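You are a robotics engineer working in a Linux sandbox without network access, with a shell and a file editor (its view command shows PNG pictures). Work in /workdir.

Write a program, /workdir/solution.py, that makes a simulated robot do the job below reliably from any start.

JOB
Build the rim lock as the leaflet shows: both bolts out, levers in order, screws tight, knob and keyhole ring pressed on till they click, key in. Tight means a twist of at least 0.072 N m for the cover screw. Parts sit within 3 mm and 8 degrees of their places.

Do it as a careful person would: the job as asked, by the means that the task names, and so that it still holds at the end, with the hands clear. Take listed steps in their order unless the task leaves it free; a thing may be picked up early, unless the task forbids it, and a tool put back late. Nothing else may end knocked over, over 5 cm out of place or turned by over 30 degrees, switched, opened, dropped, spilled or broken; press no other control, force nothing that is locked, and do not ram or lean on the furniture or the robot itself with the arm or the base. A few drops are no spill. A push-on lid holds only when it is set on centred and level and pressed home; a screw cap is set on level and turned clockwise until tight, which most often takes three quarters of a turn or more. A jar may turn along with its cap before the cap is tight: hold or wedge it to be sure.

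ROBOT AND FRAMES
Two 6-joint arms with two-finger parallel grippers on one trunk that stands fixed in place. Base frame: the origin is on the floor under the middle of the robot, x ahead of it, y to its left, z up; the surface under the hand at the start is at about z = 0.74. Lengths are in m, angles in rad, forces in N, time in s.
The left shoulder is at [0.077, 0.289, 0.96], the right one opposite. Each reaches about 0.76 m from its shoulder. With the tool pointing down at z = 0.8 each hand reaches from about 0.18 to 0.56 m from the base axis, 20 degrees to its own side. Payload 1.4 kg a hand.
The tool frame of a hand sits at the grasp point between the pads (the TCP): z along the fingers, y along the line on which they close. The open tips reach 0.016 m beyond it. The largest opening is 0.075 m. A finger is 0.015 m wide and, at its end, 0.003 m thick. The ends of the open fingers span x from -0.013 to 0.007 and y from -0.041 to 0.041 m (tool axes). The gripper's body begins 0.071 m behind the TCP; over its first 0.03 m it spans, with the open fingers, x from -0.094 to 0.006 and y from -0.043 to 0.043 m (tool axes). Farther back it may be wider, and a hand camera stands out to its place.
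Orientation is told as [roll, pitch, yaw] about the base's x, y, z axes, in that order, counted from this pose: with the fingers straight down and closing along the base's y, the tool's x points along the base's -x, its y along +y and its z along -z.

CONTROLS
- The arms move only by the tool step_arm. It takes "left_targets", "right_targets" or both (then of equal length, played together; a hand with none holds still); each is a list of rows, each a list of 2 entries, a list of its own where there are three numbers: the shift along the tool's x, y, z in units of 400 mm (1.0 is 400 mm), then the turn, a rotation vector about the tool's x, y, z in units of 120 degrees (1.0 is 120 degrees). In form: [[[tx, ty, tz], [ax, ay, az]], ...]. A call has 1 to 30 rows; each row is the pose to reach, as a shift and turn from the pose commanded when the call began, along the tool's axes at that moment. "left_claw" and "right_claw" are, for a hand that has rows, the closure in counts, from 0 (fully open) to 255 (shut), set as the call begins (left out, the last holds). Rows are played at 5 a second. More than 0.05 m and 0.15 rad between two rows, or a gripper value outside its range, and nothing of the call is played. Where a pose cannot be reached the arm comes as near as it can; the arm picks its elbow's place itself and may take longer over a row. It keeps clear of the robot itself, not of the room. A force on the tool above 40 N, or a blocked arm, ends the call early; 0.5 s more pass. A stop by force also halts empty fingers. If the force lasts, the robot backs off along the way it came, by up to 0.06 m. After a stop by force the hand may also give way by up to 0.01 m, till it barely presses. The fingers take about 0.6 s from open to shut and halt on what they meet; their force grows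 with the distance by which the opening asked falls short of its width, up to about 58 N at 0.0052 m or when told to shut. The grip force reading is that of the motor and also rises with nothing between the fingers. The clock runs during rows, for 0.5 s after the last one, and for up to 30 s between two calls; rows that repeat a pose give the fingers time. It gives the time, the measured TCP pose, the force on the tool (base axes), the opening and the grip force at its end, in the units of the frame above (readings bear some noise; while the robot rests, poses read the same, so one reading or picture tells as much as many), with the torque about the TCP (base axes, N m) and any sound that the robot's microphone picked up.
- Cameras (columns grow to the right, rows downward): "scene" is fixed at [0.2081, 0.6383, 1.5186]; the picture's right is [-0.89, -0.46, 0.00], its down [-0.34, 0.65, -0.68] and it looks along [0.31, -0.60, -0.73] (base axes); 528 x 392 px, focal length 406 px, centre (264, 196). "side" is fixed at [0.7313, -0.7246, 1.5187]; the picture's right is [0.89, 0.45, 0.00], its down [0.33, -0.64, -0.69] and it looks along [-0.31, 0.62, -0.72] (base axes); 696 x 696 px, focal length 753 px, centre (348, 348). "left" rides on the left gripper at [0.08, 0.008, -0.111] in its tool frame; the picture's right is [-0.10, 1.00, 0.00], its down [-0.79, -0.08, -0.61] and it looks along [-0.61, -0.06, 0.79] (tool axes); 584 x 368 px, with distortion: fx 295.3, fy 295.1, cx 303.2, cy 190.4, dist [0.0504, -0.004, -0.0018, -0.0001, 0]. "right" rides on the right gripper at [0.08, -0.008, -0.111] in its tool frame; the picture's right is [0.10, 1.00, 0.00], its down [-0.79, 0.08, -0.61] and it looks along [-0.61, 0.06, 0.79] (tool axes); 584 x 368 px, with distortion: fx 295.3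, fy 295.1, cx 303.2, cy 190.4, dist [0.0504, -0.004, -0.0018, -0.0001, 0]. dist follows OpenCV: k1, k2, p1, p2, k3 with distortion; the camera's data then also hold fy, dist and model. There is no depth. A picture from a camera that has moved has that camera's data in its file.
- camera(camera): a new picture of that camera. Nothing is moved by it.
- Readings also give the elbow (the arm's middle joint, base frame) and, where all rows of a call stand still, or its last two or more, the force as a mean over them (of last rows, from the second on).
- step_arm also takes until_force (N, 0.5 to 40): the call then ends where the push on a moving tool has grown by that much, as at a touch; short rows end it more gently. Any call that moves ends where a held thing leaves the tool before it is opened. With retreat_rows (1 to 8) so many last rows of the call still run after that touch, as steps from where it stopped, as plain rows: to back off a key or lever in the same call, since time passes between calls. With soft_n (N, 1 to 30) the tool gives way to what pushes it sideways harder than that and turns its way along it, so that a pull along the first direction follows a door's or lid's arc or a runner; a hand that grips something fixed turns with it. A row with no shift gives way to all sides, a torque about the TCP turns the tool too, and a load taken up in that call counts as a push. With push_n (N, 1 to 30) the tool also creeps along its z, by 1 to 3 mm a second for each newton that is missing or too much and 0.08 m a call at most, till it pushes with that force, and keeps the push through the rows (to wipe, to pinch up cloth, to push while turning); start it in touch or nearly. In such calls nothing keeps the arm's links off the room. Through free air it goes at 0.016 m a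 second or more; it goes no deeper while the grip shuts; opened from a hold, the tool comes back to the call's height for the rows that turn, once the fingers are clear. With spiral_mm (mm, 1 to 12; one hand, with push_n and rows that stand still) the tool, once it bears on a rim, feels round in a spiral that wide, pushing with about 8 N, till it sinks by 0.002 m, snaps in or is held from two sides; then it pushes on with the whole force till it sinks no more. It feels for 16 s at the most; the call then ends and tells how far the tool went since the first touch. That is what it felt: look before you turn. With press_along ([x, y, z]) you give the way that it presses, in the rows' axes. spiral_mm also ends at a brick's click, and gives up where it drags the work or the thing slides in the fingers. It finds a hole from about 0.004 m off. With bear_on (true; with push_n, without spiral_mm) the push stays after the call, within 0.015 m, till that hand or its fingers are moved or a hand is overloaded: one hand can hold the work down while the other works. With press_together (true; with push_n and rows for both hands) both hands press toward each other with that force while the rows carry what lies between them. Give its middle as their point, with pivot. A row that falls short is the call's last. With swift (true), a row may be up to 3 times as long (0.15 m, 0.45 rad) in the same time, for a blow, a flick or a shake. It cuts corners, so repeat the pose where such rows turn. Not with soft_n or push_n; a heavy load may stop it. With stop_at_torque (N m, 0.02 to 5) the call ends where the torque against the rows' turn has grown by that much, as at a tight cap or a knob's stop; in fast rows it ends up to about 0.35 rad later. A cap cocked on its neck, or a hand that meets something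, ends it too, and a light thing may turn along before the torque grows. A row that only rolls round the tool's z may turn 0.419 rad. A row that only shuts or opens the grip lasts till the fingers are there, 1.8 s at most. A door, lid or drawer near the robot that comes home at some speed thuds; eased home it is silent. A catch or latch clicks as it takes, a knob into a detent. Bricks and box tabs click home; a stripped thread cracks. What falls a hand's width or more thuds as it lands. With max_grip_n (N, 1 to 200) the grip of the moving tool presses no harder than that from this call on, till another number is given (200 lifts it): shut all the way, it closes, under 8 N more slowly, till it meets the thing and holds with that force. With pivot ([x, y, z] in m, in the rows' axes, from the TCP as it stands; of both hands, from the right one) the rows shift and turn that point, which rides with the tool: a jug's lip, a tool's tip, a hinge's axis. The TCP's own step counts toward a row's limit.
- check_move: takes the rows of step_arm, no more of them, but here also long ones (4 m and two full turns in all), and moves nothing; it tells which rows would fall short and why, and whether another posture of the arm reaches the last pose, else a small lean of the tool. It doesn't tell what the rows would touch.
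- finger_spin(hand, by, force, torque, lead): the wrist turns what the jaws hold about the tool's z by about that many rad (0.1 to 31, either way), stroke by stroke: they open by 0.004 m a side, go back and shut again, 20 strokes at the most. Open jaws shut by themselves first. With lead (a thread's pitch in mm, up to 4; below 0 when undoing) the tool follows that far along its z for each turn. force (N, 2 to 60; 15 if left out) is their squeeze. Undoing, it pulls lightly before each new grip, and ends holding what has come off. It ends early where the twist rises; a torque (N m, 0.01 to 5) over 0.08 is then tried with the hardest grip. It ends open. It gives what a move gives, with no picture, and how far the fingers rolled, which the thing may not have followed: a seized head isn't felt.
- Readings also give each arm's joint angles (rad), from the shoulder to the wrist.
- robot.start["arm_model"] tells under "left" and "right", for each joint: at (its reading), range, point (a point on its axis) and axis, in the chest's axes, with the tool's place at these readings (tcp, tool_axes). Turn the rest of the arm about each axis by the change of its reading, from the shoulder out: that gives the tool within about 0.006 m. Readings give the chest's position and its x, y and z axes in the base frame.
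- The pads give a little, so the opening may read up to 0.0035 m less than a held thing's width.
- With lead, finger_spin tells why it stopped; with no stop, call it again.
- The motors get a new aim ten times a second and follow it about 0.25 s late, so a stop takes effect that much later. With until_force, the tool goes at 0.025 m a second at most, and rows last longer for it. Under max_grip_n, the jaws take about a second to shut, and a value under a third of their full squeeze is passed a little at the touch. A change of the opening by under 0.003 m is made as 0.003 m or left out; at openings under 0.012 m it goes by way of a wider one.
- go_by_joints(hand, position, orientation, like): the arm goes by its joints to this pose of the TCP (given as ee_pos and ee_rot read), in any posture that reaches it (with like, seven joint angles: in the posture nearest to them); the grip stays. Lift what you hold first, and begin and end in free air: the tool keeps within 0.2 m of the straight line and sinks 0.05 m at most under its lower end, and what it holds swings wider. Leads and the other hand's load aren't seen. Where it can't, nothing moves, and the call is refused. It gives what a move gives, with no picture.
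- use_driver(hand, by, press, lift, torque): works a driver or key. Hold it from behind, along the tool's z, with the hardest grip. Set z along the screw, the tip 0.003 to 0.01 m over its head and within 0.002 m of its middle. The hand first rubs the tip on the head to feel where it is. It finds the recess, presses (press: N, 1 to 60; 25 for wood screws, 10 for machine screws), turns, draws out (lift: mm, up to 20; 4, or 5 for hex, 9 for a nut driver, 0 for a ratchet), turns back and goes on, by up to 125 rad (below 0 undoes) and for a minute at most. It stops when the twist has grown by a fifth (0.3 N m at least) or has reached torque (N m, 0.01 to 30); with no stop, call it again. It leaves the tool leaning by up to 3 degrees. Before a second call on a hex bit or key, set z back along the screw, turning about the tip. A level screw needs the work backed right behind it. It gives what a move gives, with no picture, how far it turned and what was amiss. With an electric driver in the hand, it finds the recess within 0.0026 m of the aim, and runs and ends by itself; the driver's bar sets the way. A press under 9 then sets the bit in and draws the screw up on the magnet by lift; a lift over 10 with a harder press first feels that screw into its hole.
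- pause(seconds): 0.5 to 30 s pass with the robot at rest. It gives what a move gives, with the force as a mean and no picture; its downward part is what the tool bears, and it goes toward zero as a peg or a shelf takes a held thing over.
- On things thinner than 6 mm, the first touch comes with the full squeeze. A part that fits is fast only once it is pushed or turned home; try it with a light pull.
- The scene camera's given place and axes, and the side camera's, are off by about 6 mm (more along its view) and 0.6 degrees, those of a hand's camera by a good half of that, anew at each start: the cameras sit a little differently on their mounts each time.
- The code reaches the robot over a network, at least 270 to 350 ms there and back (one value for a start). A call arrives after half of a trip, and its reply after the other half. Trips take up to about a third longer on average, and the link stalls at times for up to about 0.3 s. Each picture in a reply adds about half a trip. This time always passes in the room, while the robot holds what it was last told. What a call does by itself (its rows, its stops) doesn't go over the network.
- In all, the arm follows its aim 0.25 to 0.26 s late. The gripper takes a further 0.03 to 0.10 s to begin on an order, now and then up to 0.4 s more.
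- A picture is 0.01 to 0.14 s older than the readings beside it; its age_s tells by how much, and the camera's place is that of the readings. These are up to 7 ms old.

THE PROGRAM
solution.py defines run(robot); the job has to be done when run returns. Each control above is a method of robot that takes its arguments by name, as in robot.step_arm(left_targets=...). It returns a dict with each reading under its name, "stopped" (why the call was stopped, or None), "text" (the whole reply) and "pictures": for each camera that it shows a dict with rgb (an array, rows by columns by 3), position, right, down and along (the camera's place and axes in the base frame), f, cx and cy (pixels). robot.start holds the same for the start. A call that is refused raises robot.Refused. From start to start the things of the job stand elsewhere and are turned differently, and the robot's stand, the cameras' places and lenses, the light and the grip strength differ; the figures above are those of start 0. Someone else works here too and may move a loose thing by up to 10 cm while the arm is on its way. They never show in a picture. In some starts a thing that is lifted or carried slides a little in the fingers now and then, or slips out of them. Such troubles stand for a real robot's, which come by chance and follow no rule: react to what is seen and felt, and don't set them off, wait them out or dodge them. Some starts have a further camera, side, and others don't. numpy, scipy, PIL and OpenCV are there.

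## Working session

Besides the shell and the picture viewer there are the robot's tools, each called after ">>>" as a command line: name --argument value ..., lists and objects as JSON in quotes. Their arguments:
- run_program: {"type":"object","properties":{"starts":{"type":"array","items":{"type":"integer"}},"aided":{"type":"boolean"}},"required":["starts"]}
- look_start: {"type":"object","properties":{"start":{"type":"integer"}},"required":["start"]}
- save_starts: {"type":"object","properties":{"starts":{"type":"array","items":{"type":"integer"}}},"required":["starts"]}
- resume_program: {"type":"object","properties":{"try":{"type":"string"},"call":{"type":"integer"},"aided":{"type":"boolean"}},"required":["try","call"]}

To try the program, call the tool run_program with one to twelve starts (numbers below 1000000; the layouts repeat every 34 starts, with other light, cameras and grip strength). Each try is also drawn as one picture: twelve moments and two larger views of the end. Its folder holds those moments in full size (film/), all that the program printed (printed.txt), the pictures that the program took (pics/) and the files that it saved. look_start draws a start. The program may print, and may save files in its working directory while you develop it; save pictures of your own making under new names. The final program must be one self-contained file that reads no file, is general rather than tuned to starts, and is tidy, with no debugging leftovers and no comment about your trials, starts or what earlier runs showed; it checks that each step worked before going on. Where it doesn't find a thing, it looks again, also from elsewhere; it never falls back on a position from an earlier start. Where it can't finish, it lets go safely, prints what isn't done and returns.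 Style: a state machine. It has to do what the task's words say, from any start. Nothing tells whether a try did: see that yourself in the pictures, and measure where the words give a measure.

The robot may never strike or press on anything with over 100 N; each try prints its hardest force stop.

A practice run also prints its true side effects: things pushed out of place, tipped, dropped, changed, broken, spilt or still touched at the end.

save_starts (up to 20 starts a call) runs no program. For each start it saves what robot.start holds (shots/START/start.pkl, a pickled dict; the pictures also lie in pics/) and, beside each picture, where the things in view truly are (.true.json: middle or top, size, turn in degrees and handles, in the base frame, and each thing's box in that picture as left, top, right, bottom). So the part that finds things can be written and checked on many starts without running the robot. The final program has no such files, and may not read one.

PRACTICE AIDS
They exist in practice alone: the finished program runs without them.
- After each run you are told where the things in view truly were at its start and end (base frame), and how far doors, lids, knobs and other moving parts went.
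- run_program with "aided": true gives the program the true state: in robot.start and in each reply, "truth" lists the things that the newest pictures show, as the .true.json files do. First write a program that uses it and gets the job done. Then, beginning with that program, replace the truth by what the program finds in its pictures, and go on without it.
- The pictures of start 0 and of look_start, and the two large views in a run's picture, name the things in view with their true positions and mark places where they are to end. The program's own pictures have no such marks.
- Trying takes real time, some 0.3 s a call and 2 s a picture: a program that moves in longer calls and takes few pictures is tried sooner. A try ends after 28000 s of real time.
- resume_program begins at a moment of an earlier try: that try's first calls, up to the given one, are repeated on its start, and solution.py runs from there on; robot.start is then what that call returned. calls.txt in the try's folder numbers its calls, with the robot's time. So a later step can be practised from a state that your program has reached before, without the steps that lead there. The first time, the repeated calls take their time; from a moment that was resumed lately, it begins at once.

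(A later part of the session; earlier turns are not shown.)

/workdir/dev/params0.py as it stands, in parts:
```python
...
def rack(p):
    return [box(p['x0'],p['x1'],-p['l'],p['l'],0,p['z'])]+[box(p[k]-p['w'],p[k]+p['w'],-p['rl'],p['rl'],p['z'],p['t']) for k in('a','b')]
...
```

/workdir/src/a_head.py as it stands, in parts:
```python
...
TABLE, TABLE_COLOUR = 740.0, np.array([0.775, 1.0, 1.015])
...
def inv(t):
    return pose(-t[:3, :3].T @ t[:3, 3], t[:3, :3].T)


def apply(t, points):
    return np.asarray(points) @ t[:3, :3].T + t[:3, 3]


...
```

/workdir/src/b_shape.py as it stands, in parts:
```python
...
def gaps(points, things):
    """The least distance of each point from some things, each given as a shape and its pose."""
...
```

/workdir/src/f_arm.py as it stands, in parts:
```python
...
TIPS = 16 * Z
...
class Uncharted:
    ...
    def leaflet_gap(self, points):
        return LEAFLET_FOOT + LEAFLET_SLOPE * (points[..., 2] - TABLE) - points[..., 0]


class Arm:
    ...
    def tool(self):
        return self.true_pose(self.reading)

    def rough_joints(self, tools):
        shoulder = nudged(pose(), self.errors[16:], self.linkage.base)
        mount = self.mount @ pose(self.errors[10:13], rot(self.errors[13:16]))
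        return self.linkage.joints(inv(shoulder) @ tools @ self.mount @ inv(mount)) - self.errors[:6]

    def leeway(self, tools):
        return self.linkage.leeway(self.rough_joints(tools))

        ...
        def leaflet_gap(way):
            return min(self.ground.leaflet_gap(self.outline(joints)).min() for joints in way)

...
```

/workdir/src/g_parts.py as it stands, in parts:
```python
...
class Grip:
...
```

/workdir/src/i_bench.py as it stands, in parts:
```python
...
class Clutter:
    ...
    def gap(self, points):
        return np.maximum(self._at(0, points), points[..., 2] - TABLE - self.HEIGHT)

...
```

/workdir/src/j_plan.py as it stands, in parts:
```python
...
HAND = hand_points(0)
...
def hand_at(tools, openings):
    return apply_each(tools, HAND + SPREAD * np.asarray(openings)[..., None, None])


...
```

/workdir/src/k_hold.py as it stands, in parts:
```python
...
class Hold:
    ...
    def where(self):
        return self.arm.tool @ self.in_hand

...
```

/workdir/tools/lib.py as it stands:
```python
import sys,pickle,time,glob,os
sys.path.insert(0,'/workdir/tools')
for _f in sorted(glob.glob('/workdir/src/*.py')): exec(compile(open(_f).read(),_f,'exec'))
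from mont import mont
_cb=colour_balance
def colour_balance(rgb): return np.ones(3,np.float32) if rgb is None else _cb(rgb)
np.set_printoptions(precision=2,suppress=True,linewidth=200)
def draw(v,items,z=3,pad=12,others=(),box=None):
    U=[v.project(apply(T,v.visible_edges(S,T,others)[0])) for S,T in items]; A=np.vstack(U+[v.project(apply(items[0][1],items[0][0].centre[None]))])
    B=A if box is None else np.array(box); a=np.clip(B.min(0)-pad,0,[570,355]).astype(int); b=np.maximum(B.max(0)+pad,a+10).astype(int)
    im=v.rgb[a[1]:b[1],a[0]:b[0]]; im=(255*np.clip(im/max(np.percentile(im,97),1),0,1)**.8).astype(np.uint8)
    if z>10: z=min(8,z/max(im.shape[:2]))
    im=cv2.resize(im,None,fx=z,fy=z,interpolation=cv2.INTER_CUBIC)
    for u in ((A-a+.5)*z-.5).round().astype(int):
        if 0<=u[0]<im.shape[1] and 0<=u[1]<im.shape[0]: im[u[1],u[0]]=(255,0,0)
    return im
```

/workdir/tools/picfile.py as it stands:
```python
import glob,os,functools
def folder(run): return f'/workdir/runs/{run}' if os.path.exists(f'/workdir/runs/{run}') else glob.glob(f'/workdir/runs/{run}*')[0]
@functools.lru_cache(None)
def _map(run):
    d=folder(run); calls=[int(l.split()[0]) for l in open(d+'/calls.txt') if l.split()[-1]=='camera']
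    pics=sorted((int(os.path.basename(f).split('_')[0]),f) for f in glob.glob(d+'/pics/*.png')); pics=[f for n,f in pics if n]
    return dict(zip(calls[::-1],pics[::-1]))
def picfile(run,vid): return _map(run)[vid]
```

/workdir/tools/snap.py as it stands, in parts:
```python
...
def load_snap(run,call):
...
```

```bash
cd /workdir && cat src/i_bench.py src/c_shapes.py dev/wrap.py dev/x9.py
```

```text
# ---------------------------------------------------------------- what is known of the bench

class Bench:
    """The things on the bench, where they are, and the pictures that tell so."""
    HEADROOM, CLOSE = 22, (200, 230, 270, 340, 420)
    SPOTS = np.array(list(itertools.product(range(210, 820, 20), range(-530, 540, 20), [TABLE])))

    def __init__(self, arms):
        self.arms = arms
        self.case, self.rack, self.stand, self.driver = fixtures()
        self.parts = [*works(), *trim()]
        self.named = {part.name: part for part in self.parts}
        self.things = [self.case, self.rack, self.stand, self.driver, *self.parts]
        self.views, self.bench_views, self.lock_views = [], [], []
        self.rounds = 0
        self.clutter = None

    def others(self, *things):
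        return [(other.shape, other.where) for other in self.things if other.where is not None and other not in things]

    def over_lock(self, point, margin):
        return all(np.abs(apply(inv(self.case.where), point)[:2]) < np.add((75, 56), margin))

    def match(self, views, part, where):
        """A match for a part near a pose, by the cue that shows its edges best there."""
        cue = "shade" if self.over_lock(apply(where, part.shape.centre), 5) else part.cue
        return Match(views, part.shape, self.others(part), cue)

    def roof(self, points):
        """The height of whatever stands on the bench beneath or beside each point."""
        heights = self.clutter.roof(points)
        for shape, where in self.others():
            corners = apply(where, np.vstack(shape.corners))
            near = ((points > corners.min(0) - 20) & (points < corners.max(0) + 20))[..., :2].all(-1)
            heights[near] = np.maximum(heights[near], corners[:, 2].max())
        return heights

    def leaflet_gap(self, points):
        return self.clutter.leaflet_gap(points)

    def use(self, arm):
        """Gets the other arm out of the way of this one."""
        for other in self.arms:
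            if other is not arm:
                other.park()
        return arm

    def look_at(self, spot, distances=CLOSE):
        """A picture of a spot from the hand that can see it from most nearly above."""
        def awkwardness(arm):
            tools, flaws = arm.vantages(spot, distances)
            return (flaws + 0.05 * arm.effort(tools)).min(initial=np.inf)
        return self.use(min(self.arms, key=awkwardness)).look_at(spot, distances)

    def look_twice(self, spot, distances=CLOSE):
        """Two pictures of a spot from well apart, or none if it is out of reach."""
        (_, tools), arm = min(((arm.stereo(spot, distances), arm) for arm in self.arms), key=lambda pair: pair[0][0])
        return [self.look_from(arm, tool) for tool in tools]

    def look_from(self, arm, tool):
        self.use(arm).open_wide()
        arm.travel(tool)
        return arm.look()

    # ---- surveying

    def look_round(self):
        """Takes pictures till every spot of the bench has been in plain sight, each time from other places."""
        rng, views, wanted = np.random.default_rng(self.rounds), [], np.ones(len(self.SPOTS), np.float32)
        self.rounds += 1
        for arm in self.arms:
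            self.use(arm).open_wide()
            own = arm.sign * self.SPOTS[:, 1] > 0
            tools = np.concatenate([rng.permutation(arm.vantages(spot, [340])[0])[:12] for spot in rng.choice(self.SPOTS[own], 200)])
            clarities, chosen = clarity(arm.look(), tools @ arm.mount, self.SPOTS), []
            while (gains := np.minimum(clarities, wanted) @ (own * wanted ** 2)).max() > 1.5:
                chosen.append(gains.argmax())
                wanted = np.maximum(wanted - clarities[chosen[-1]], 0)
            while chosen:
                views.append(self.look_from(arm, tools[chosen.pop(arm.effort(tools[chosen]).argmin())]))
        return views

    def calibrate(self, sightings):
        adjust(self.arms, sightings)
        for view in self.views:
            view.arm.place(view)

    def settle_case(self, sightings):
        """Calibrates on the largest group of sightings of the case that agree."""
        poses = [sighting.view.camera @ sighting.seen for sighting in sightings]
        agree = np.array([[np.linalg.norm((a - b)[:3, 3]) < 50 and angle_between(a, b) < 15 for b in poses] for a in poses])
        best = np.argmax(agree @ [sighting.score for sighting in sightings])
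        self.case.where = poses[best]
        self.calibrate(list(itertools.compress(sightings, agree[best])))

    def survey(self):
        """Finds the case, measures the arms against it, and then finds everything else."""
        self.bench_views = self.look_round()
        self.views += self.bench_views
        for arm in self.arms:
            own = [view for view in self.views if view.arm is arm]
            arm.find_eye([view.picture for view in own])
            for view in own:
                arm.place(view)
        self.views += [self.look_at(place[:3, 3], [380]) for _, place in likely_places(self.case, pose(), self.views, [], 1)]
        sightings = list(filter(None, (first_sighting(self.case, view) for view in self.views)))
        if not sightings:
            raise Setback("the lock case was not found")
        self.settle_case(sightings)
        for arm in self.arms[::-1]:
            for tool in varied_vantages(arm, self.case.middle, 6):
                self.views.append(self.look_from(arm, tool))
                sightings += filter(None, [first_sighting(self.case, self.views[-1])])
        self.settle_case(sightings)
        plain = [part for part in self.parts if part.colour != "steel"]
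        things = [self.rack, self.stand, *sorted(plain, key=lambda part: -part.shape.radius)]
        for _ in range(2):
            for thing in things:
                self.locate(thing, self.views)
            self.calibrate([sighting for view in self.views for thing in (self.case, *things)
                            if thing.where is not None and (sighting := next_sighting(thing, view, self.others(thing)))])
        self.locate(self.driver, self.views)
        self.named["spindle"].where = None if self.stand.where is None else shifted(self.stand.where, Z * 4)
        for name in ("key", "spring", "first screw", "second screw"):
            self.identify(self.named[name], self.views)
        self.clutter = Clutter(self.views, self.others())
        for arm in self.arms:
            arm.ground = self
        self.lock_views = [self.register(view) for view in self.look_twice(self.case.middle, (230, 260))]
        for view in self.views + self.lock_views:
            view.keep(self.things)

    def sightings(self, thing, views):
        """The places at which some pictures may show a thing, as (likelihood, pose), the likeliest first."""
        for rest in thing.rests:
            bottom = TABLE + apply(rest, np.vstack(thing.shape.corners))[:, 2].min()
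            found = search(thing, rest, views, self.others(thing) if bottom < TABLE + 10 else self.others(thing, self.rack))
            if found and found[0][0] > 0.4 * thing.least_score:
                return found
        return []

    def locate(self, thing, views):
        """Looks for a thing in some pictures, and tells how likely it is to lie where it was found."""
        likelihood, where = (self.sightings(thing, views) or [(0, None)])[0]
        thing.where, thing.tumbled = where if likelihood > thing.least_score / 2 else None, False
        return likelihood

    def identify(self, part, views):
        """Locates a part with close looks at its likeliest places, since from afar a stain or a glint may pass for it."""
        part.where = None
        for _, where in self.sightings(part, views)[:4]:
            views += self.look_twice(apply(where, part.shape.centre))
            if self.locate(part, views) > 0.5 * part.least_score + 0.12:
                break
        return part.where is not None

    def sight_lock(self, view, *in_front):
        """The case's pose as a close picture has it."""
        cover = self.named["cover"]
        anchor, place = (cover, cover.home) if cover.fitted else (self.case, pose())
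        match = Match([view], anchor.shape, [*self.others(anchor), *in_front])
        _, found = track(match, anchor.where, pose(anchor.middle), sigmas((1.5, 1.5, 0.6), (0.3, 0.3, 0.7)),
                         (steps(6, 1), steps(6, 1), [0], [0], [0], steps(2, 1)))
        return found @ inv(place)

    def register(self, view):
        """Corrects a picture's camera so that it shows the case where that is known to be."""
        view.camera = self.case.where @ inv(self.sight_lock(view)) @ view.camera
        return view


class Clutter:
    """Where the table bears something that is none of the known things."""
    HEIGHT, LAYER = 28, 12

    def __init__(self, views, known):
        chart = Chart(views, TABLE + 3, known, "table")
        x, y = np.moveaxis(chart.cells[..., :2], -1, 0)
        taken = ndimage.binary_opening(chart.looks[0] < -0.5, np.ones((4, 4)))
        leaflet = ndimage.binary_opening(taken & (x > LEAFLET_FOOT) & (np.abs(y) < 500), np.ones((12, 50)))
        foot = ndimage.minimum_filter1d(np.where(leaflet, x, np.inf).min(0), 25)
        heights = np.where(leaflet, np.minimum((x - foot) / LEAFLET_SLOPE, LEAFLET_TOP), -1)
        heights[-1] = LEAFLET_TOP
        self.low = chart.low
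        self.distances = np.array([ndimage.distance_transform_edt(~solid).astype(np.float16) * Chart.CELL for solid in (
            taken, *[heights >= level for level in range(0, LEAFLET_TOP + 1, self.LAYER)])])

    def _at(self, layers, points):
        cells = np.clip(np.rint((points[..., :2] - self.low) / Chart.CELL), 0, np.array(self.distances.shape[1:]) - 1)
        return self.distances[(layers, *np.moveaxis(cells.astype(int), -1, 0))]

    def gap(self, points):
        return np.maximum(self._at(0, points), points[..., 2] - TABLE - self.HEIGHT)

    def roof(self, points):
        tall = np.where(points[..., 0] > LEAFLET_FOOT + 80, 100, self.HEIGHT + 10)
        return TABLE + np.where(self._at(0, points) < 20, tall, 10)

    def leaflet_gap(self, points):
        """How far points stay from the leaflet that leans at the back of the bench."""
        up = points[..., 2] - TABLE
        return np.maximum(self._at(1 + up.clip(0, LEAFLET_TOP).astype(int) // self.LAYER, points), up - LEAFLET_TOP)

# ---------------------------------------------------------------- the things on the bench
# The case's frame has its origin on the table, x toward the bolts and y toward the keyhole.

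PIVOT, HUB, KEYHOLE, RING_SEAT = (-18, 12), (-44, -18), (8, 33), (8, 37)
SCREW_HOLES, DOWELS = ((-60, 30), (58, 43)), ((-26, 46), (-66, -46))
LATCH_LINE, FLOOR, RIM, LID = -38, 12, 31, 34
WIDEST = 75.0
LEAFLET_FOOT, LEAFLET_SLOPE, LEAFLET_TOP = 560, 0.55, 270    # it leans back, and stands no nearer than that
# Sections through a finger, in the tool's frame: z, x from, x to, y from, y to.
FINGER = np.array([(16, -5.2, 5.7, 0, 2.7), (-11.4, -29.6, 6.1, 0, 7.3), (-50, -63.5, 6.8, 3, 22.8),
                   (-65, -63.5, 8, 3, 24)])


def case_shape():
    wall = (arc(73, 54, 2, 0, 90) + arc(-73, 54, 2, 90, 180) + arc(-73, -54, 2, 180, 270) + arc(73, -54, 2, 270, 360)
            + [(75, -48.9), (71, -48.9), (71, -52), (-71, -52), (-71, 52), (71, 52), (71, 24.9), (75, 24.9)])
    solids = [Prism(rect(-100, 100, -75, 75, 5), 0, 8), box(-89, -77, -20, 20, 8, 16),
              Prism(rect(-75, 75, -56, 56, 2), 8, FLOOR), Prism(wall, FLOOR, RIM), box(71, 75, -27.1, -0.9, FLOOR, RIM),
              post(*PIVOT, 2.7, FLOOR, 30.5, chamfer=0.6), post(-35.6, -48, 2, FLOOR, 26),
              post(*KEYHOLE, 6, FLOOR, 17, bore=3.9), post(*HUB, 12, FLOOR, 16, bore=10)]
    solids += [post(*xy, 5.9, FLOOR, RIM, bore=2.7) for xy in SCREW_HOLES]
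    solids += [post(*xy, 2.4, FLOOR, 35.2, chamfer=0.6) for xy in DOWELS]
    for s in (1, -1):
        solids += [box(x, x + 24, *sorted((s * 57.4, s * 70.2)), 8, 16) for x in (-64, 40)]
        solids += [box(26, 50, *sorted((LATCH_LINE + s * 6.8, LATCH_LINE + s * 10)), FLOOR, 19.5),
                   box(20, 26, *sorted((LATCH_LINE + s * 5.4, LATCH_LINE + s * 10)), FLOOR, 27)]
    return Shape(*solids)


def cover_shape():
    keyhole = arc(*KEYHOLE, 3.95, 127, 413) + [(10.4, 45.6), (5.6, 45.6)]
    holes = [arc(*xy, 3.1) for xy in SCREW_HOLES + DOWELS] + [keyhole, arc(*HUB, 6.25)]
    return Shape(Prism(rect(-75, 75, -56, 56, 2), 0, 3, holes), post(*HUB, 11.9, 3, 14.5, bore=6.25),
                 Prism(arc(*RING_SEAT, 11.9), 3, 7.2, [keyhole]))


def lever_shape():
    outline = (arc(0, 0, 9.5, 98, 262) + [(32.5, -14)] + arc(61, -11, 3, 270, 360) + arc(61, 11, 3, 0, 90)
               + [(33.5, 14), (30, 10.2), (26.5, 9.2), (23, 10.2), (20.3, 12.3)])
    return Shape(Prism(outline, 0, 3, [arc(0, 0, 3.35), rect(34.3, 41.8, -5.6, 5.6), rect(48.3, 56, -5.6, 5.6)]))


def key_shape():
    a = np.linspace(0, 2 * np.pi, 76)
    return Shape(post(0, 0, 3, 0, 63), box(-1.5, 1.5, 0, 11, 5.7, 17.7),
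                 Wire(np.c_[14.2 * np.sin(a), 0 * a, 73.5 - 9.7 * np.cos(a)], 1.8))


def knob_shape():
    a = np.radians(np.linspace(-90, 90, 25))
    return Shape(post(0, 0, 11.2, 0, 30), Lathe(np.c_[24.4 * np.cos(a), 32.3 + 16 * np.sin(a)]))


def finger_shape(side):
    """One finger with its pad at y = 0."""
    corners = [[(x, side * y, z) for x in (x0, x1) for y in (y0, y1)] for z, x0, x1, y0, y1 in FINGER]
    return Shape(*[Hull(a + b) for a, b in zip(corners, corners[1:])])


def open_jaws(sign):
    """The outline of the open fingers and of the rails behind them, as the hand's own camera sees it."""
    finger = np.array([(-52.82, 39.7, -38), (-17.71, 37.5, 2.04), (-5.02, 37.5, 16.05), (5.71, 37.5, 16.05),
                       (5.71, 40.17, 16.05), (6.08, 44.77, -11.34), (6.56, 55.82, -39)])
    return Sketch(finger, finger * (1, -1, 1), [(8.21, sign * y, -64.24) for y in (4, 28)],
                  [(0.86, sign * y, -70.49) for y in (-6, -20)])


CASE, COVER, LEVER, KEY, KNOB = case_shape(), cover_shape(), lever_shape(), key_shape(), knob_shape()
RACK = Shape(box(-18, 72, -145, 145, 0, 6), box(14.8, 19.2, -140, 140, 6, 14), box(55, 59.5, -140, 140, 6, 14))
STAND = Shape(box(-60, 20, -22, 22, 0, 18), box(20, 100.5, -22, 22, 0, 11))
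DEADBOLT = Shape(Prism(rect(-9.5, 70.5, -10, 10), 0, 3, [arc(0, 0, 3.6, 90, 270) + arc(13.5, 0, 3.6, -90, 90)]),
                 box(70.5, 106.6, -12, 12, 0, 16), box(49.8, 53.8, -2, 2, 3, 19))
LATCH = Shape(box(0, 5.2, -5, 5, 0, 15.5), box(5.2, 110.5, -5, 5, 0, 3.5),
              Prism([(110.5, -10), (132.4, -10), (144.5, 6), (144.5, 10), (110.5, 10)], 0, 16))
FOLLOWER = Shape(post(0, 0, 8.9, 0, 18, bore=7), Prism(arc(0, 0, 8), 0, 18, [rect(-4.5, 4.5, -4.5, 4.5)]),
                 box(8, 31, -3.5, 3.5, 7, 12))
SPRING = Shape(post(0, 0, 5.6, -13.5, 13.5, bore=3.9))
SCREW = Shape(post(0, 0, 2.45, 0, 14), post(0, 0, 4.4, 14, 17.8, chamfer=0.6))
SPINDLE = Shape(box(-4, 4, -4, 4, 0, 34), post(0, 0, 3.85, 34, 54, chamfer=1))
ROSE = Shape(Lathe([(12.45, 0), (23, 0), (23, 2.2), (20.9, 4.9), (17, 7.2), (12.45, 7.6)]))
RING = Shape(post(0, 0, 16, 0, 9, bore=12.7))
RING.creases[:, 6:] = np.tile(np.sign(RING.creases[:, 2:3] - 4.5) * Z, 2)    # its walls mirror the dark cover
DRIVER = Shape(Lathe([(0, 3), (9, 4), (14.5, 8), (16.5, 16), (16.3, 50), (13, 78), (12.7, 86), (13.5, 100), (11, 106),
                      (2.5, 107), (2.5, 203), (0, 207)]))
FINGERS = {side: finger_shape(side) for side in (1, -1)}
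PALM = Shape(box(-94, 9, -46, 46, -100, -50))


# ================================================================ development wrapper
import zlib, pickle, time, io, os, traceback
VERBOSE = False
class Tap:
    def __init__(s, robot, calls=0): s.r, s.start, s.calls, s.t, s.last = robot, robot.start, calls, 0.0, None
    def __getattr__(s, name):
        def call(**kw):
            out = getattr(s.r, name)(**kw); s.calls += 1; s.t = out.get('time', s.t); s.last = out
            odd = [l for l in out.get('text', '').split('\n') if l and not l.startswith(('left_', 'right_', 'chest', 'time', 'stops so far', 'left joints allow', 'right joints allow'))]
            if odd and name != 'camera': say('   <%s %s> %s' % (name, {k: v for k, v in kw.items() if 'targets' not in k and k != 'press_along'}, ' | '.join(odd)[:500]), {k: out[k] for k in out if 'sound' in k})
            return out
        return call
_LOG = open('log.txt', 'w'); _EV = open('events.pkl', 'wb'); _TAP = [None]; _JOB = [None]; _N = [0]
def say(*a):
    t = _TAP[0]; print('%4d %6.1f' % (t.calls, t.t), *a, file=_LOG, flush=True)
def f1(v): return '[' + ' '.join('%.1f' % x for x in v) + ']'
def tw(t): return f1(t[:3]) + f1(np.degrees(t[3:]))
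def _name(shape): return next((k for k, v in globals().items() if v is shape), None)
def _rec(v): return dict(vid=v.vid, origin=getattr(v, 'origin', None), picture=dict(v.picture, rgb=None), camera=v.camera, side=v.arm.side, opening=v.opening, mount=v.arm.mount, reading=v.reading)
def _vid(v):
    pickle.dump(('view', _rec(v)), _EV); return v.vid
_look = Arm.look
def look(self):
    v = _look(self); v.vid, v.opening = _TAP[0].calls, self.opening; return v
Arm.look = look
_scene = lambda d: {t.name: w for t, w in d.items()}
_add, _examine, _convincing, _suspects = Hunt.add, Hunt.examine, Hunt.convincing, Hunt.suspects
def add(self, view, before=None):
    pickle.dump(('add', self.part.name, _vid(view), before and _vid(before), before and _scene(before.scene), {t.name: t.where for t in self.bench.things}, _TAP[0].calls), _EV); _EV.flush()
    return _add(self, view, before)
def examine(self, spot):
    say('   EXAMINE', f1(spot)); self.fits = []; r = _examine(self, spot)
    pickle.dump(('examine', self.part.name, [v.vid for v in self.views], spot, self.part.where, self.fits, _TAP[0].calls), _EV); _EV.flush()
    say('   fits', ' '.join('%.2f' % s for s, _ in self.fits), 'views', [v.vid for v in self.views], '->', r, r and (f1(self.part.middle), 'tumbled' * self.part.tumbled, 'up', np.round(self.part.where[2, :3], 2))); return r
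_hfit = Hunt.fit
def hfit(self, views, guess):
    r = _hfit(self, views, guess); self.fits.append(r); return r
def convincing(self, score, agreement):
    say('   CONVINCING', self.part.name, 'score %.2f agreement %.2f' % (score, agreement)); return _convincing(self, score, agreement)
def suspects(self, last):
    r = _suspects(self, last); say('   suspects', *[f1(s[:2]) for s in r[:6]], 'last', f1(last)); return r
Hunt.add, Hunt.examine, Hunt.convincing, Hunt.suspects, Hunt.fit = add, examine, convincing, suspects, hfit
_step = Job.step
def step(self, state):
    def traced():
        try: return state()
        except Exception as e:
            say('SETBACK', state.__name__, self.part and self.part.name, repr(e) if isinstance(e, Setback) else traceback.format_exc()); raise
    traced.__name__ = state.__name__
    return _step(self, traced)
Job.step = step
_press = Arm.press
def press(self):
    t = self.tool; _press(self); say('    pressed', self.clicked, tw(twist_between(t, self.tool, 10 * Z)))
Arm.press = press
_tp = Arm.try_play
def try_play(self, aims, **k):
    r = _tp(self, aims, **k); F = np.array(self.reply[self.side + '_wrist_force'])
    if np.linalg.norm(F) > 12: say('      force', f1(F))
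    return r
Arm.try_play = try_play
def _fit(kind, views, shape, others, guess, found, score):
    ids = [_vid(v) for v in views]
    pickle.dump(('fit', kind, ids, _name(shape), [(_name(s), w) for s, w in others], guess, found, score, _TAP[0].calls), _EV); _EV.flush()
    say('   %s v%s %s score %.2f moved %s' % (kind, ids, _name(shape), score, tw(twist_between(guess, found, shape.centre))))
_track = track
def track(match, guess, *a):
    s, f = _track(match, guess, *a); _fit('track', match.views, match.shape, match.others, guess, f, s); return s, f
_ease = Arm.ease
def ease(self, target, *onward, **k):
    _ease(self, target, *onward, **k); say('      ease', 'onward' * bool(onward), tw(twist_between((target, *onward)[-1], self.tool, TIPS)))
Arm.ease = ease
_land = Arm.land
def land(self, target, *a):
    c = _TAP[0].calls; _land(self, target, *a); say('    landed in', _TAP[0].calls - c, tw(twist_between(target, self.tool, 16 * Z)), a[2:] and a[2])
Arm.land = land
_tap, _push, _feel, _line = Hold.tap, Hold.push, Hold.feel_in, Hold.line_up
def tap(self, home, spot, rim, swing):
    r = _tap(self, home, spot, rim, swing); say('     tap', f1(spot), 'rim %.1f swing %.1f' % (rim, swing), '->', f1(r)); return r
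def push(self, home, start):
    r = _push(self, home, start); say('     push ->', f1(r)); return r
def feel_in(self, home):
    c = _TAP[0].calls; r = _feel(self, home); say('    FEEL', self.part.name, r, 'calls', _TAP[0].calls - c, tw(twist_between(home, self.where, self.part.tip))); return r
def line_up(self, home):
    c = _TAP[0].calls; _line(self, home); say('    lined up in', _TAP[0].calls - c, f1(self.offset(home) @ home[:3, :3]))
Hold.tap, Hold.push, Hold.feel_in, Hold.line_up = tap, push, feel_in, line_up
_travel = Arm.travel
def travel(self, target):
    t = _TAP[0].t; _travel(self, target); say('    travel %s %.1f s' % (self.side, _TAP[0].t - t), tw(twist_between(target, self.tool, (0, 0, 0))))
Arm.travel = travel
_so = Arm.set_opening
def set_opening(self, width, *a):
    t = self.tool; _so(self, width, *a); say('    opening %s %.1f -> %.1f' % (self.side, width, self.opening), 'tool went', f1((self.tool - t)[:3, 3]))
Arm.set_opening = set_opening
_cb = colour_balance
def colour_balance(rgb): return np.ones(3, np.float32) if rgb is None else _cb(rgb)
KEEP = ('where', 'tumbled', 'fitted', 'failed_grips', 'fast')
def snapshot(job, state):
    b = job.bench; things = b.things
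    d = dict(start=dict(_TAP[0].start), state=state.__name__, part=job.part and job.part.name, calls=_TAP[0].calls,
             arms=[{k: v for k, v in vars(a).items() if k not in ('robot', 'linkage', 'reply', 'ground')} for a in b.arms],
             things={t.name: {k: getattr(t, k) for k in KEEP if hasattr(t, k)} for t in things},
             bench={k: v for k, v in vars(b).items() if k in ('rounds',)}, clutter=b.clutter and vars(b.clutter))
    if d['clutter'] and not os.path.exists('clutter.pkl'): pickle.dump({k: v if k == 'low' else np.clip(v, 0, 40).astype(np.int8) for k, v in d['clutter'].items()}, open('clutter.pkl', 'wb'))
    d['clutter'] = bool(d['clutter']); d['job'] = dict(last_seen=job.last_seen, setbacks=job.setbacks)
    d['refs'] = {k: [dict(_rec(v), scene=_scene(v.scene)) for v in getattr(b, k)] for k in ('bench_views', 'lock_views')}
    d['start']['pictures'] = {k: dict(p, rgb=None) for k, p in d['start']['pictures'].items()}
    grip = lambda g: g and vars(g); side = lambda a: a and b.arms.index(a)
    if job.plan: p = job.plan; d['plan'] = (p.cost, side(p.arm), grip(p.grip), p.stop, side(p.taker), grip(p.taker_grip), p.drag)
    if job.hold: h = job.hold; d['hold'] = (side(h.arm), grip(h.grip), {k: v for k, v in vars(h).items() if k not in ('bench', 'arm', 'part', 'grip')})
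    os.makedirs('snap', exist_ok=True); pickle.dump(d, open('snap/%d.pkl' % d['calls'], 'wb'))
def restore(d, tap):
    tap.start, tap.calls = d['start'], d['calls']; job = Job(tap); b = job.bench
    for a, v in zip(b.arms, d['arms']): vars(a).update(v)
    for t in b.things: vars(t).update(d["things"].get(t.name, {}))
    vars(b).update(d['bench'])
    if d['clutter']: b.clutter = Clutter.__new__(Clutter); vars(b.clutter).update(d['clutter'])
    for a in b.arms:
        if b.clutter: a.ground = b
    vars(job).update(d.get('job', {}))
    for k, recs in d.get('refs', {}).items():
        for r in recs:
            v = View(dict(r['picture'], rgb=cv2.imdecode(r['jpg'], 1)), r['camera']); v.arm = next(a for a in b.arms if a.side == r['side'])
            v.balance = v.arm.balance; v.vid, v.origin, v.opening, v.reading, v.shapes = r['vid'], r['origin'], r['opening'], r['reading'], hand_shapes(r['opening'])
            v.hand = [(s, inv(v.arm.mount) @ w) for s, w in v.shapes]; v.scene = {t: r["scene"].get(t.name) for t in b.things}; getattr(b, k).append(v)
    b.views = list(b.bench_views)
    job.part = d['part'] and b.named[d['part']]
    grip = lambda g: g and Grip(**{'slack': 8.0, **g}); arm = lambda k: None if k is None else b.arms[k]
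    if 'plan' in d: p = d['plan']; job.plan = Plan(p[0], arm(p[1]), grip(p[2]), p[3], arm(p[4]), grip(p[5]), *p[6:])
    if 'hold' in d:
        h = job.hold = Hold.__new__(Hold); h.bench, h.arm, h.part, h.grip = b, arm(d['hold'][0]), job.part, grip(d['hold'][1]); vars(h).update(d['hold'][2])
    return job, getattr(job, d['state'])
def run(robot):
    tap = _TAP[0] = Tap(robot); Tap.Refused = robot.Refused; t0 = time.time()
    if RESUME: job, state = restore(pickle.loads(zlib.decompress(__import__('base64').b85decode(RESUME))), tap)
    else: job = Job(tap); state = job.survey
    _JOB[0] = job
    if START_STATE: state = getattr(job, START_STATE)
    while state:
        snapshot(job, state); name = state.__name__
        if STOP(job, name): break
        say('==', name, job.part and job.part.name, '(real %.0f s, cpu %.0f s)' % (time.time() - t0, time.process_time()))
        try:
            state = job.step(state) if hasattr(job, 'step') else state()
        except Exception as e:
            say(traceback.format_exc()); print('EXC', name, job.part and job.part.name, repr(e)); break
        if name == 'choose' and job.plan and job.plan.arm:
            p = job.plan; tilt = lambda T: '%.0f°' % np.degrees(np.arccos(-T[2, 2]))
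            say('   plan', p.arm.side, 'cost %.1f' % p.cost, 'width', p.grip.width, 'at', f1(job.part.middle), 'tilt', tilt(job.part.where @ p.grip.tool), 'drag ' + f1(p.drag) if p.drag is not None else 'handover' if p.taker else 'relay to ' + f1(p.stop[:3, 3]) if p.stop is not None else 'direct')
    print('calls', tap.calls, 'sim %.0f' % tap.t, 'real %.0f' % (time.time() - t0), 'fitted', sum(p.fitted for p in job.bench.parts))

def screw_down(self):
    self.part.fast = True; return self.check
Job.screw_down = screw_down
```

```bash
cd /workdir && ls runs/044_start119 | head -20 && grep -n "" runs/044_start119/log.txt | awk -F: '{ $1=""; print }' | awk '$1>=218 && $1<=245' | cut -c1-220; sed -n 222,243p runs/044_start119/calls.txt | cut -c1-400
```

```text
calls.txt
clutter.pkl
events.pkl
film
film.png
log.txt
pics
printed.txt
snap
solution.py
  218  592.7 == fasten deadbolt (real 964 s, cpu 134 s)
  218  592.7 == check deadbolt (real 964 s, cpu 134 s)
  219  594.5     opening right 75.0 -> 74.9 tool went [1.3 0.2 1.6]
  220  597.3     travel right 2.8 s [-2.6 1.6 -1.2][0.0 -0.1 0.2]
  222  598.7    track v[222] CASE score 0.56 moved [0.2 -0.4 0.4][-0.2 -0.2 0.1]
  223  603.7     travel right 5.0 s [-0.8 0.1 -1.0][-0.0 0.6 -0.1]
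  225  605.0    track v[225] CASE score 0.51 moved [-0.0 -0.0 -0.2][-0.1 -0.2 0.0]
  225  605.0    track v[222, 225] DEADBOLT score 0.72 moved [-0.6 -0.4 0.3][-0.7 -0.2 -0.1]
  225  605.0    CONVINCING deadbolt score 0.72 agreement 0.97
  225  605.0 == next_part deadbolt (real 979 s, cpu 135 s)
  225  605.0 == choose red lever (real 979 s, cpu 135 s)
  225  605.0    plan right cost 1.4 width 28 at [470.6 36.8 755.4] tilt 22° direct
  225  605.0 == pick red lever (real 979 s, cpu 135 s)
  226  608.1     opening right 42.0 -> 42.0 tool went [-0.5 0.2 -0.2]
  228  621.7     travel right 13.6 s [0.1 -1.3 2.7][0.1 -0.1 -0.3]
  230  623.0    track v[230] LEVER score 0.60 moved [-1.0 -0.6 -0.8][-0.1 0.1 0.1]
  231  626.5     opening right 36.0 -> 36.0 tool went [-0.3 -0.2 -2.4]
  232  629.7       ease  [-0.2 -0.3 -0.1][-0.1 0.1 0.1]
  234  631.8    track v[234] LEVER score 0.63 moved [0.3 0.4 -0.9][-0.1 0.1 -0.0]
  235  656.6       ease onward [-0.9 1.5 2.6][0.3 -0.4 0.3]
  236  674.8       ease onward [1.5 2.8 5.3][0.6 -0.5 0.2]
  237  708.2       ease onward [3.3 2.2 6.5][0.6 -0.7 0.1]
  238  721.6       ease onward [0.4 1.0 2.7][0.4 -0.3 0.0]
  239  724.9       ease onward [-0.2 2.7 2.5][0.5 -0.4 0.1]
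  240  728.4       ease onward [2.1 2.2 7.2][0.7 -0.8 -0.3]
  240  728.4 SETBACK pick red lever Setback('something is in the way of the right hand')
  240  728.4 == recover red lever (real 2430 s, cpu 258 s)
  242  731.5     opening right 40.0 -> 39.9 tool went [0.4 0.1 0.2]
  243  733.4 == find red lever (real 2438 s, cpu 258 s)
  244  740.6     travel right 7.2 s [0.9 1.9 0.6][0.3 0.0 0.3]
  245  743.6     opening left 75.0 -> 74.9 tool went [-0.7 0.3 0.9]
222 599.1 s camera
223 603.7 s step_arm
224 605.0 s pause
225 605.6 s camera
226 608.1 s step_arm
227 615.0 s step_arm
228 621.7 s step_arm
229 623.0 s pause
230 623.4 s camera
231 626.5 s step_arm
232 629.7 s step_arm
233 631.8 s pause
234 633.1 s camera
235 656.6 s step_arm
236 674.8 s step_arm
237 708.2 s step_arm
238 721.6 s step_arm
239 724.9 s step_arm
240 728.4 s step_arm
241 729.7 s step_arm
242 731.5 s step_arm
243 733.4 s step_arm
```

```bash
cd /workdir && export OMP_NUM_THREADS=1 && rm -f /tmp/a.png; python3 tools/ev.py 044_start119 230 234 size=780 cols=2; cat tools/ev.py | head -50; cat tools/snap.py
```

```text
from lib import *
from picfile import picfile
def folder(run): return f'/workdir/runs/{run}' if os.path.exists(f'/workdir/runs/{run}') else glob.glob(f'/workdir/runs/{run}*')[0]
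class Lazy(View):
    def __init__(s,r,run):
        s.file=picfile(r['origin'] or run,r['vid']); s._rgb=None; View.__init__(s,r['picture'],r['camera'])
        s.side,s.opening,s.mount,s.reading,s.vid=r['side'],r['opening'],r['mount'],r['reading'],r['vid']; s.shapes=hand_shapes(s.opening); s.hand=[(a,inv(s.mount)@w) for a,w in s.shapes]; s.tool=s.camera@inv(s.mount)
    @property
    def rgb(s):
        if s._rgb is None: s._rgb=cv2.imread(s.file)[:,:,::-1].copy()
        return s._rgb
    @rgb.setter
    def rgb(s,v): pass
def events(run,more=None):
    f=open(folder(run)+'/events.pkl','rb'); V={}; F=[]
    while True:
        try: e=pickle.load(f)
        except Exception: break
        if e[0]=='view': V[e[1]['vid']]=Lazy(e[1],run)
        elif e[0]=='fit':
            _,kind,ids,sh,others,guess,found,score,call=e; G=globals(); o=R(); o.kind,o.views,o.name,o.shape,o.guess,o.found,o.score,o.call=kind,[V[i] for i in ids],sh,G.get(sh),guess,found,score,call
            o.others=[(G[s],w) for s,w in others if s]; F.append(o)
        elif more is not None: more.append((e,dict(V)))
    return V,F
class R: pass
def show(run,picks,size=520,cols=3,guess=False):
    """picks: list of 'vid' or 'vid:SHAPE' (crop round that shape); all fits of the view are drawn"""
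    V,F=events(run); ims=[]; labels=[]
    for p in picks:
        vid,*rest=str(p).split(':'); v=V[int(vid)]; fs=[f for f in F if v.vid in [u.vid for u in f.views]]
        items=[(f.shape,f.guess if guess else f.found) for f in fs]; box=None; pad=12
        if rest and rest[0]=='all': box=[(0,0),(583,367)]
        elif rest and rest[0][0].isdigit(): b=list(map(int,rest[0].split(','))); box=[b[:2],b[2:]]; pad=0
        elif rest:
            f=next(f for f in fs if f.name==rest[0]); box=v.project(apply(f.found,f.shape.skin)); box=np.clip(box,0,[583,367]); pad=22
        U=[(w:=next(u for u in f.views if u.vid==v.vid)).project(apply(T,w.visible_edges(f.shape,T,f.others)[0])) for f,(S,T) in zip(fs,items)]
        B=np.vstack(U) if box is None else np.array(box); 
        if not len(B): B=np.array([(0,0),(583,367)])
        a=np.clip(B.min(0)-pad,0,[570,355]).astype(int); b=np.maximum(B.max(0)+pad,a+10).astype(int)
        im=v.rgb[a[1]:b[1],a[0]:b[0]]; im=(255*np.clip(im/max(np.percentile(im,97),1),0,1)**.7).astype(np.uint8); z=size/max(im.shape[:2])
        im=cv2.resize(im,None,fx=z,fy=z,interpolation=cv2.INTER_CUBIC)
        for A,c in zip(U,[(255,0,0),(0,255,0),(0,255,255),(255,0,255),(255,255,0)]*3):
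            for u in ((A-a+.5)*z-.5).round().astype(int):
                if 0<=u[0]<im.shape[1] and 0<=u[1]<im.shape[0]: im[u[1],u[0]]=c
        ims.append(im); labels.append('v%s '%vid+' '.join('%s %.2f'%(f.name[:5],f.score) for f in fs))
    mont(ims,cols,labels=labels)
if __name__=='__main__':
    a=sys.argv[2:]; kw={k:int(v) for k,v in (x.split('=') for x in a if '=' in x)}
    show(sys.argv[1],[x for x in a if '=' not in x],**kw)
from layouts import *
def load_snap(run,call):
    d=pickle.load(open(f'/workdir/runs/{run}/snap/{call}.pkl','rb')); r=R(); r.start=d['start']; job=Job(r); b=job.bench
    for a,v in zip(b.arms,d['arms']): vars(a).update(v)
    for t in b.things: vars(t).update(d["things"].get(t.name,{}))
    if d['clutter'] is True: d['clutter']=__import__('oldclutter').upgrade(pickle.load(open(f'/workdir/runs/{run}/clutter.pkl','rb')))
    if d['clutter']: b.clutter=Clutter.__new__(Clutter); vars(b.clutter).update(d['clutter'])
    for a in b.arms:
        if b.clutter: a.ground=b
    job.d=d; return job
def why(B,p):
    P=Planner(B,p)
    for arm in B.arms:
        T=p.where@P.tools; rise=30*way_in(T); ok=np.isfinite(P.own); n0=ok.sum(); l0=arm.leeway(T); l1=arm.leeway(moved(T,rise))
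        ok0=ok&(l0>2); ok&=np.isfinite(P.reach_costs(arm,T,rise)); pts=hand_at(T,P.widths+P.slacks)
        ok2=ok&((pts[...,2]-MARGIN).min(1)>TABLE-.5); ok3=ok2&(B.clutter.leaflet_gap(pts)>MARGIN).all(1)&(platform_gap(pts)>25).all(1); c=P.pick_costs(arm,p.where)
        print(' ',p.name,p.middle.round(),arm.side,'own',n0,'reach',ok0.sum(),ok.sum(),'table',ok2.sum(),'leaflet',ok3.sum(),'free',np.isfinite(c).sum(),'home',np.isfinite(P.home[arm]).sum(),'best leeway %.1f'%np.where(np.isfinite(P.own),l0,-9).max())
```

View /tmp/a.png

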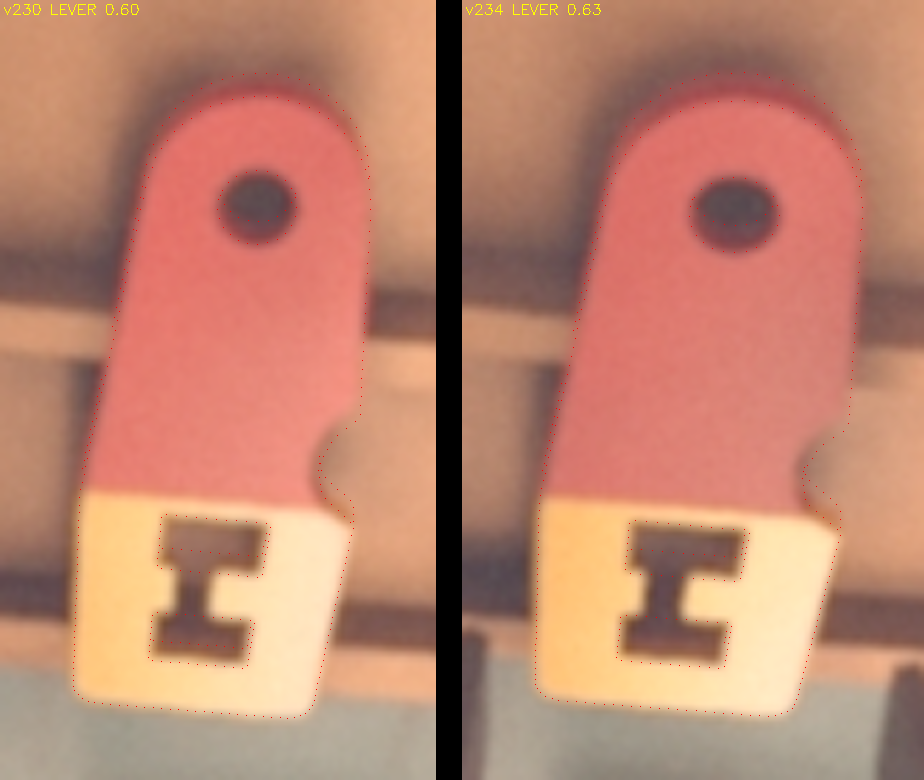

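```bash
cd /workdir && export OMP_NUM_THREADS=1 && cat > tools/near.py <<'EOF'
from snap import *
for a in sys.argv[1:]:
    run,call=a.split(':'); job=load_snap(run,int(call)); d=job.d; B=job.bench; p=B.named[d['part']]; pl=d['plan']; arm=B.arms[pl[1]]; g=Grip(**pl[2])
    T=p.where@g.tool; pts=hand_at(T,g.width+g.slack)
    print(a,p.name,arm.side,'tool',T[:3,3].round(1),'x',T[:3,0].round(2),'z',T[:3,2].round(2),'in part',g.tool[:3,3].round(1),'joints',np.degrees(arm.rough_joints(T)).round(),'leeway %.1f'%arm.leeway(T))
    for t in B.things:
        if t.where is not None:
            gp=gaps(pts,[(t.shape,t.where)])
            if gp.min()<11: print('    ',t.name,'%.1f'%gp.min(),HAND[gp.argmin()].round())
    c=B.clutter.gap(pts); print('     clutter %.1f'%c.min(),HAND[c.argmin()].round(),'table %.1f'%(pts[:,2].min()-TABLE),'leaflet %.0f'%B.leaflet_gap(pts).min(), 'rack local tip',apply(inv(B.rack.where),apply(T,TIPS)).round(1))
EOF
cd tools; python3 near.py 044_start119:225; for r in 120 125 130 131 132; do grep -h -B30 "in the way\|missed" ../runs/044_start$r/log.txt | grep "== pick\|SETBACK" | sed "s/^/$r /" | cut -c1-120; done
```

```text
044_start119:225 red lever right tool [470.8  48.4 770.3] x [-0.01 -0.92 -0.38] z [ 0.01  0.38 -0.92] in part [38.9  0.  16.4] joints [ 40.  66. -52. -31.  15.  51.] leeway 13.0
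     lever rack 5.9 [-5.  0. 16.]
     red lever 3.5 [-2. -0. 16.]
     clutter 40.0 [-5.  0. 16.] table 13.3 leaflet 40 rack local tip [ 45.1 -58.3  15.6]
120  225  641.0 == pick red lever (real 2479 s, cpu 301 s)
120  241  691.1 SETBACK pick red lever Setback('something is in the way of the right hand')
120  652 1706.8 == pick first screw (real 3711 s, cpu 336 s)
120  663 1741.5 SETBACK pick first screw Setback('something is in the way of the left hand')
120  712 1981.0 == pick first screw (real 4324 s, cpu 387 s)
120  730 2038.7 SETBACK pick first screw Setback('the fingers missed the first screw')
120  826 2286.8 == pick first screw (real 4531 s, cpu 405 s)
120  836 2317.2 SETBACK pick first screw Setback('something is in the way of the left hand')
120  857 2364.7 == pick first screw (real 4586 s, cpu 412 s)
120  871 2408.2 SETBACK pick first screw Setback('the fingers missed the first screw')
120  897 2478.5 == pick first screw (real 4661 s, cpu 421 s)
120  909 2519.2 SETBACK pick first screw Setback('something is in the way of the left hand')
120  930 2575.9 == pick first screw (real 4726 s, cpu 426 s)
120  947 2632.5 SETBACK pick first screw Setback('something is in the way of the left hand')
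120  968 2690.0 == pick first screw (real 4798 s, cpu 433 s)
120  987 2753.2 SETBACK pick first screw Setback('the fingers missed the first screw')
120 1009 2812.2 == pick first screw (real 4874 s, cpu 440 s)
120 1027 2872.7 SETBACK pick first screw Setback('the fingers missed the first screw')
120 1048 2929.0 == pick first screw (real 4946 s, cpu 445 s)
120 1060 2959.8 SETBACK pick first screw Setback('the fingers missed the first screw')
120 1083 3026.7 == pick first screw (real 5007 s, cpu 451 s)
120 1101 3085.5 SETBACK pick first screw Setback('the fingers missed the first screw')
120 1146 3215.5 SETBACK pick first screw Setback('the first screw is not in the fingers as it should be')
120 1156 3238.9 == pick first screw (real 5157 s, cpu 458 s)
120 1172 3282.4 SETBACK pick first screw Setback('the fingers missed the first screw')
125  370 1057.9 == pick white lever (real 2830 s, cpu 280 s)
125  385 1104.9 SETBACK pick white lever Setback('something is in the way of the right hand')
125  869 2383.3 SETBACK pick second screw Setback('the second screw is not in the fingers as it should be')
125  880 2408.1 == pick second screw (real 4567 s, cpu 372 s)
125  891 2432.7 SETBACK pick second screw Setback('the fingers missed the second screw')
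130  437 1218.2 == pick white lever (real 3095 s, cpu 295 s)
130  453 1268.4 SETBACK pick white lever Setback('something is in the way of the right hand')
130  607 1661.6 == pick white lever (real 3458 s, cpu 322 s)
130  622 1709.3 SETBACK pick white lever Setback('something is in the way of the right hand')
130 1213 3352.8 == pick second screw (real 5449 s, cpu 427 s)
130 1226 3392.3 SETBACK pick second screw Setback('the fingers missed the second screw')
131  278  785.8 == pick green lever (real 2597 s, cpu 284 s)
131  294  832.3 SETBACK pick green lever Setback('the fingers missed the green lever')
132  714 2042.0 SETBACK pick first screw Setback('the first screw is not where it was')
132  732 2083.9 == pick first screw (real 4552 s, cpu 364 s)
132  744 2116.5 SETBACK pick first screw Setback('the fingers missed the first screw')
132  761 2154.9 == pick first screw (real 4601 s, cpu 368 s)
132  773 2183.3 SETBACK pick first screw Setback('the fingers missed the first screw')
132  791 2217.5 == pick first screw (real 4646 s, cpu 372 s)
132  805 2260.2 SETBACK pick first screw Setback('the fingers missed the first screw')
132  822 2298.1 == pick first screw (real 4700 s, cpu 377 s)
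132  833 2324.9 SETBACK pick first screw Setback('the fingers missed the first screw')
132  930 2543.4 SETBACK pick second screw Setback('the second screw is not in the fingers as it should be')
132  940 2564.8 == pick second screw (real 4915 s, cpu 386 s)
132  953 2601.3 SETBACK pick second screw Setback('the fingers missed the second screw')
132  986 2673.6 SETBACK pick second screw Setback('the second screw is not in the fingers as it should be')
132  996 2692.1 == pick second screw (real 4999 s, cpu 392 s)
132 1012 2733.0 SETBACK pick second screw Setback('the fingers missed the second screw')
132 1028 2765.3 == pick second screw (real 5047 s, cpu 396 s)
132 1040 2799.4 SETBACK pick second screw Setback('the fingers missed the second screw')
132 1105 2955.3 SETBACK hand_over second screw Setback('the second screw is not in the fingers as it should be')
132 1115 2975.6 == pick second screw (real 5204 s, cpu 407 s)
132 1130 3017.7 SETBACK pick second screw Setback('the fingers missed the second screw')
132 1146 3049.1 == pick second screw (real 5253 s, cpu 412 s)
132 1162 3095.7 SETBACK pick second screw Setback('the fingers missed the second screw')
```

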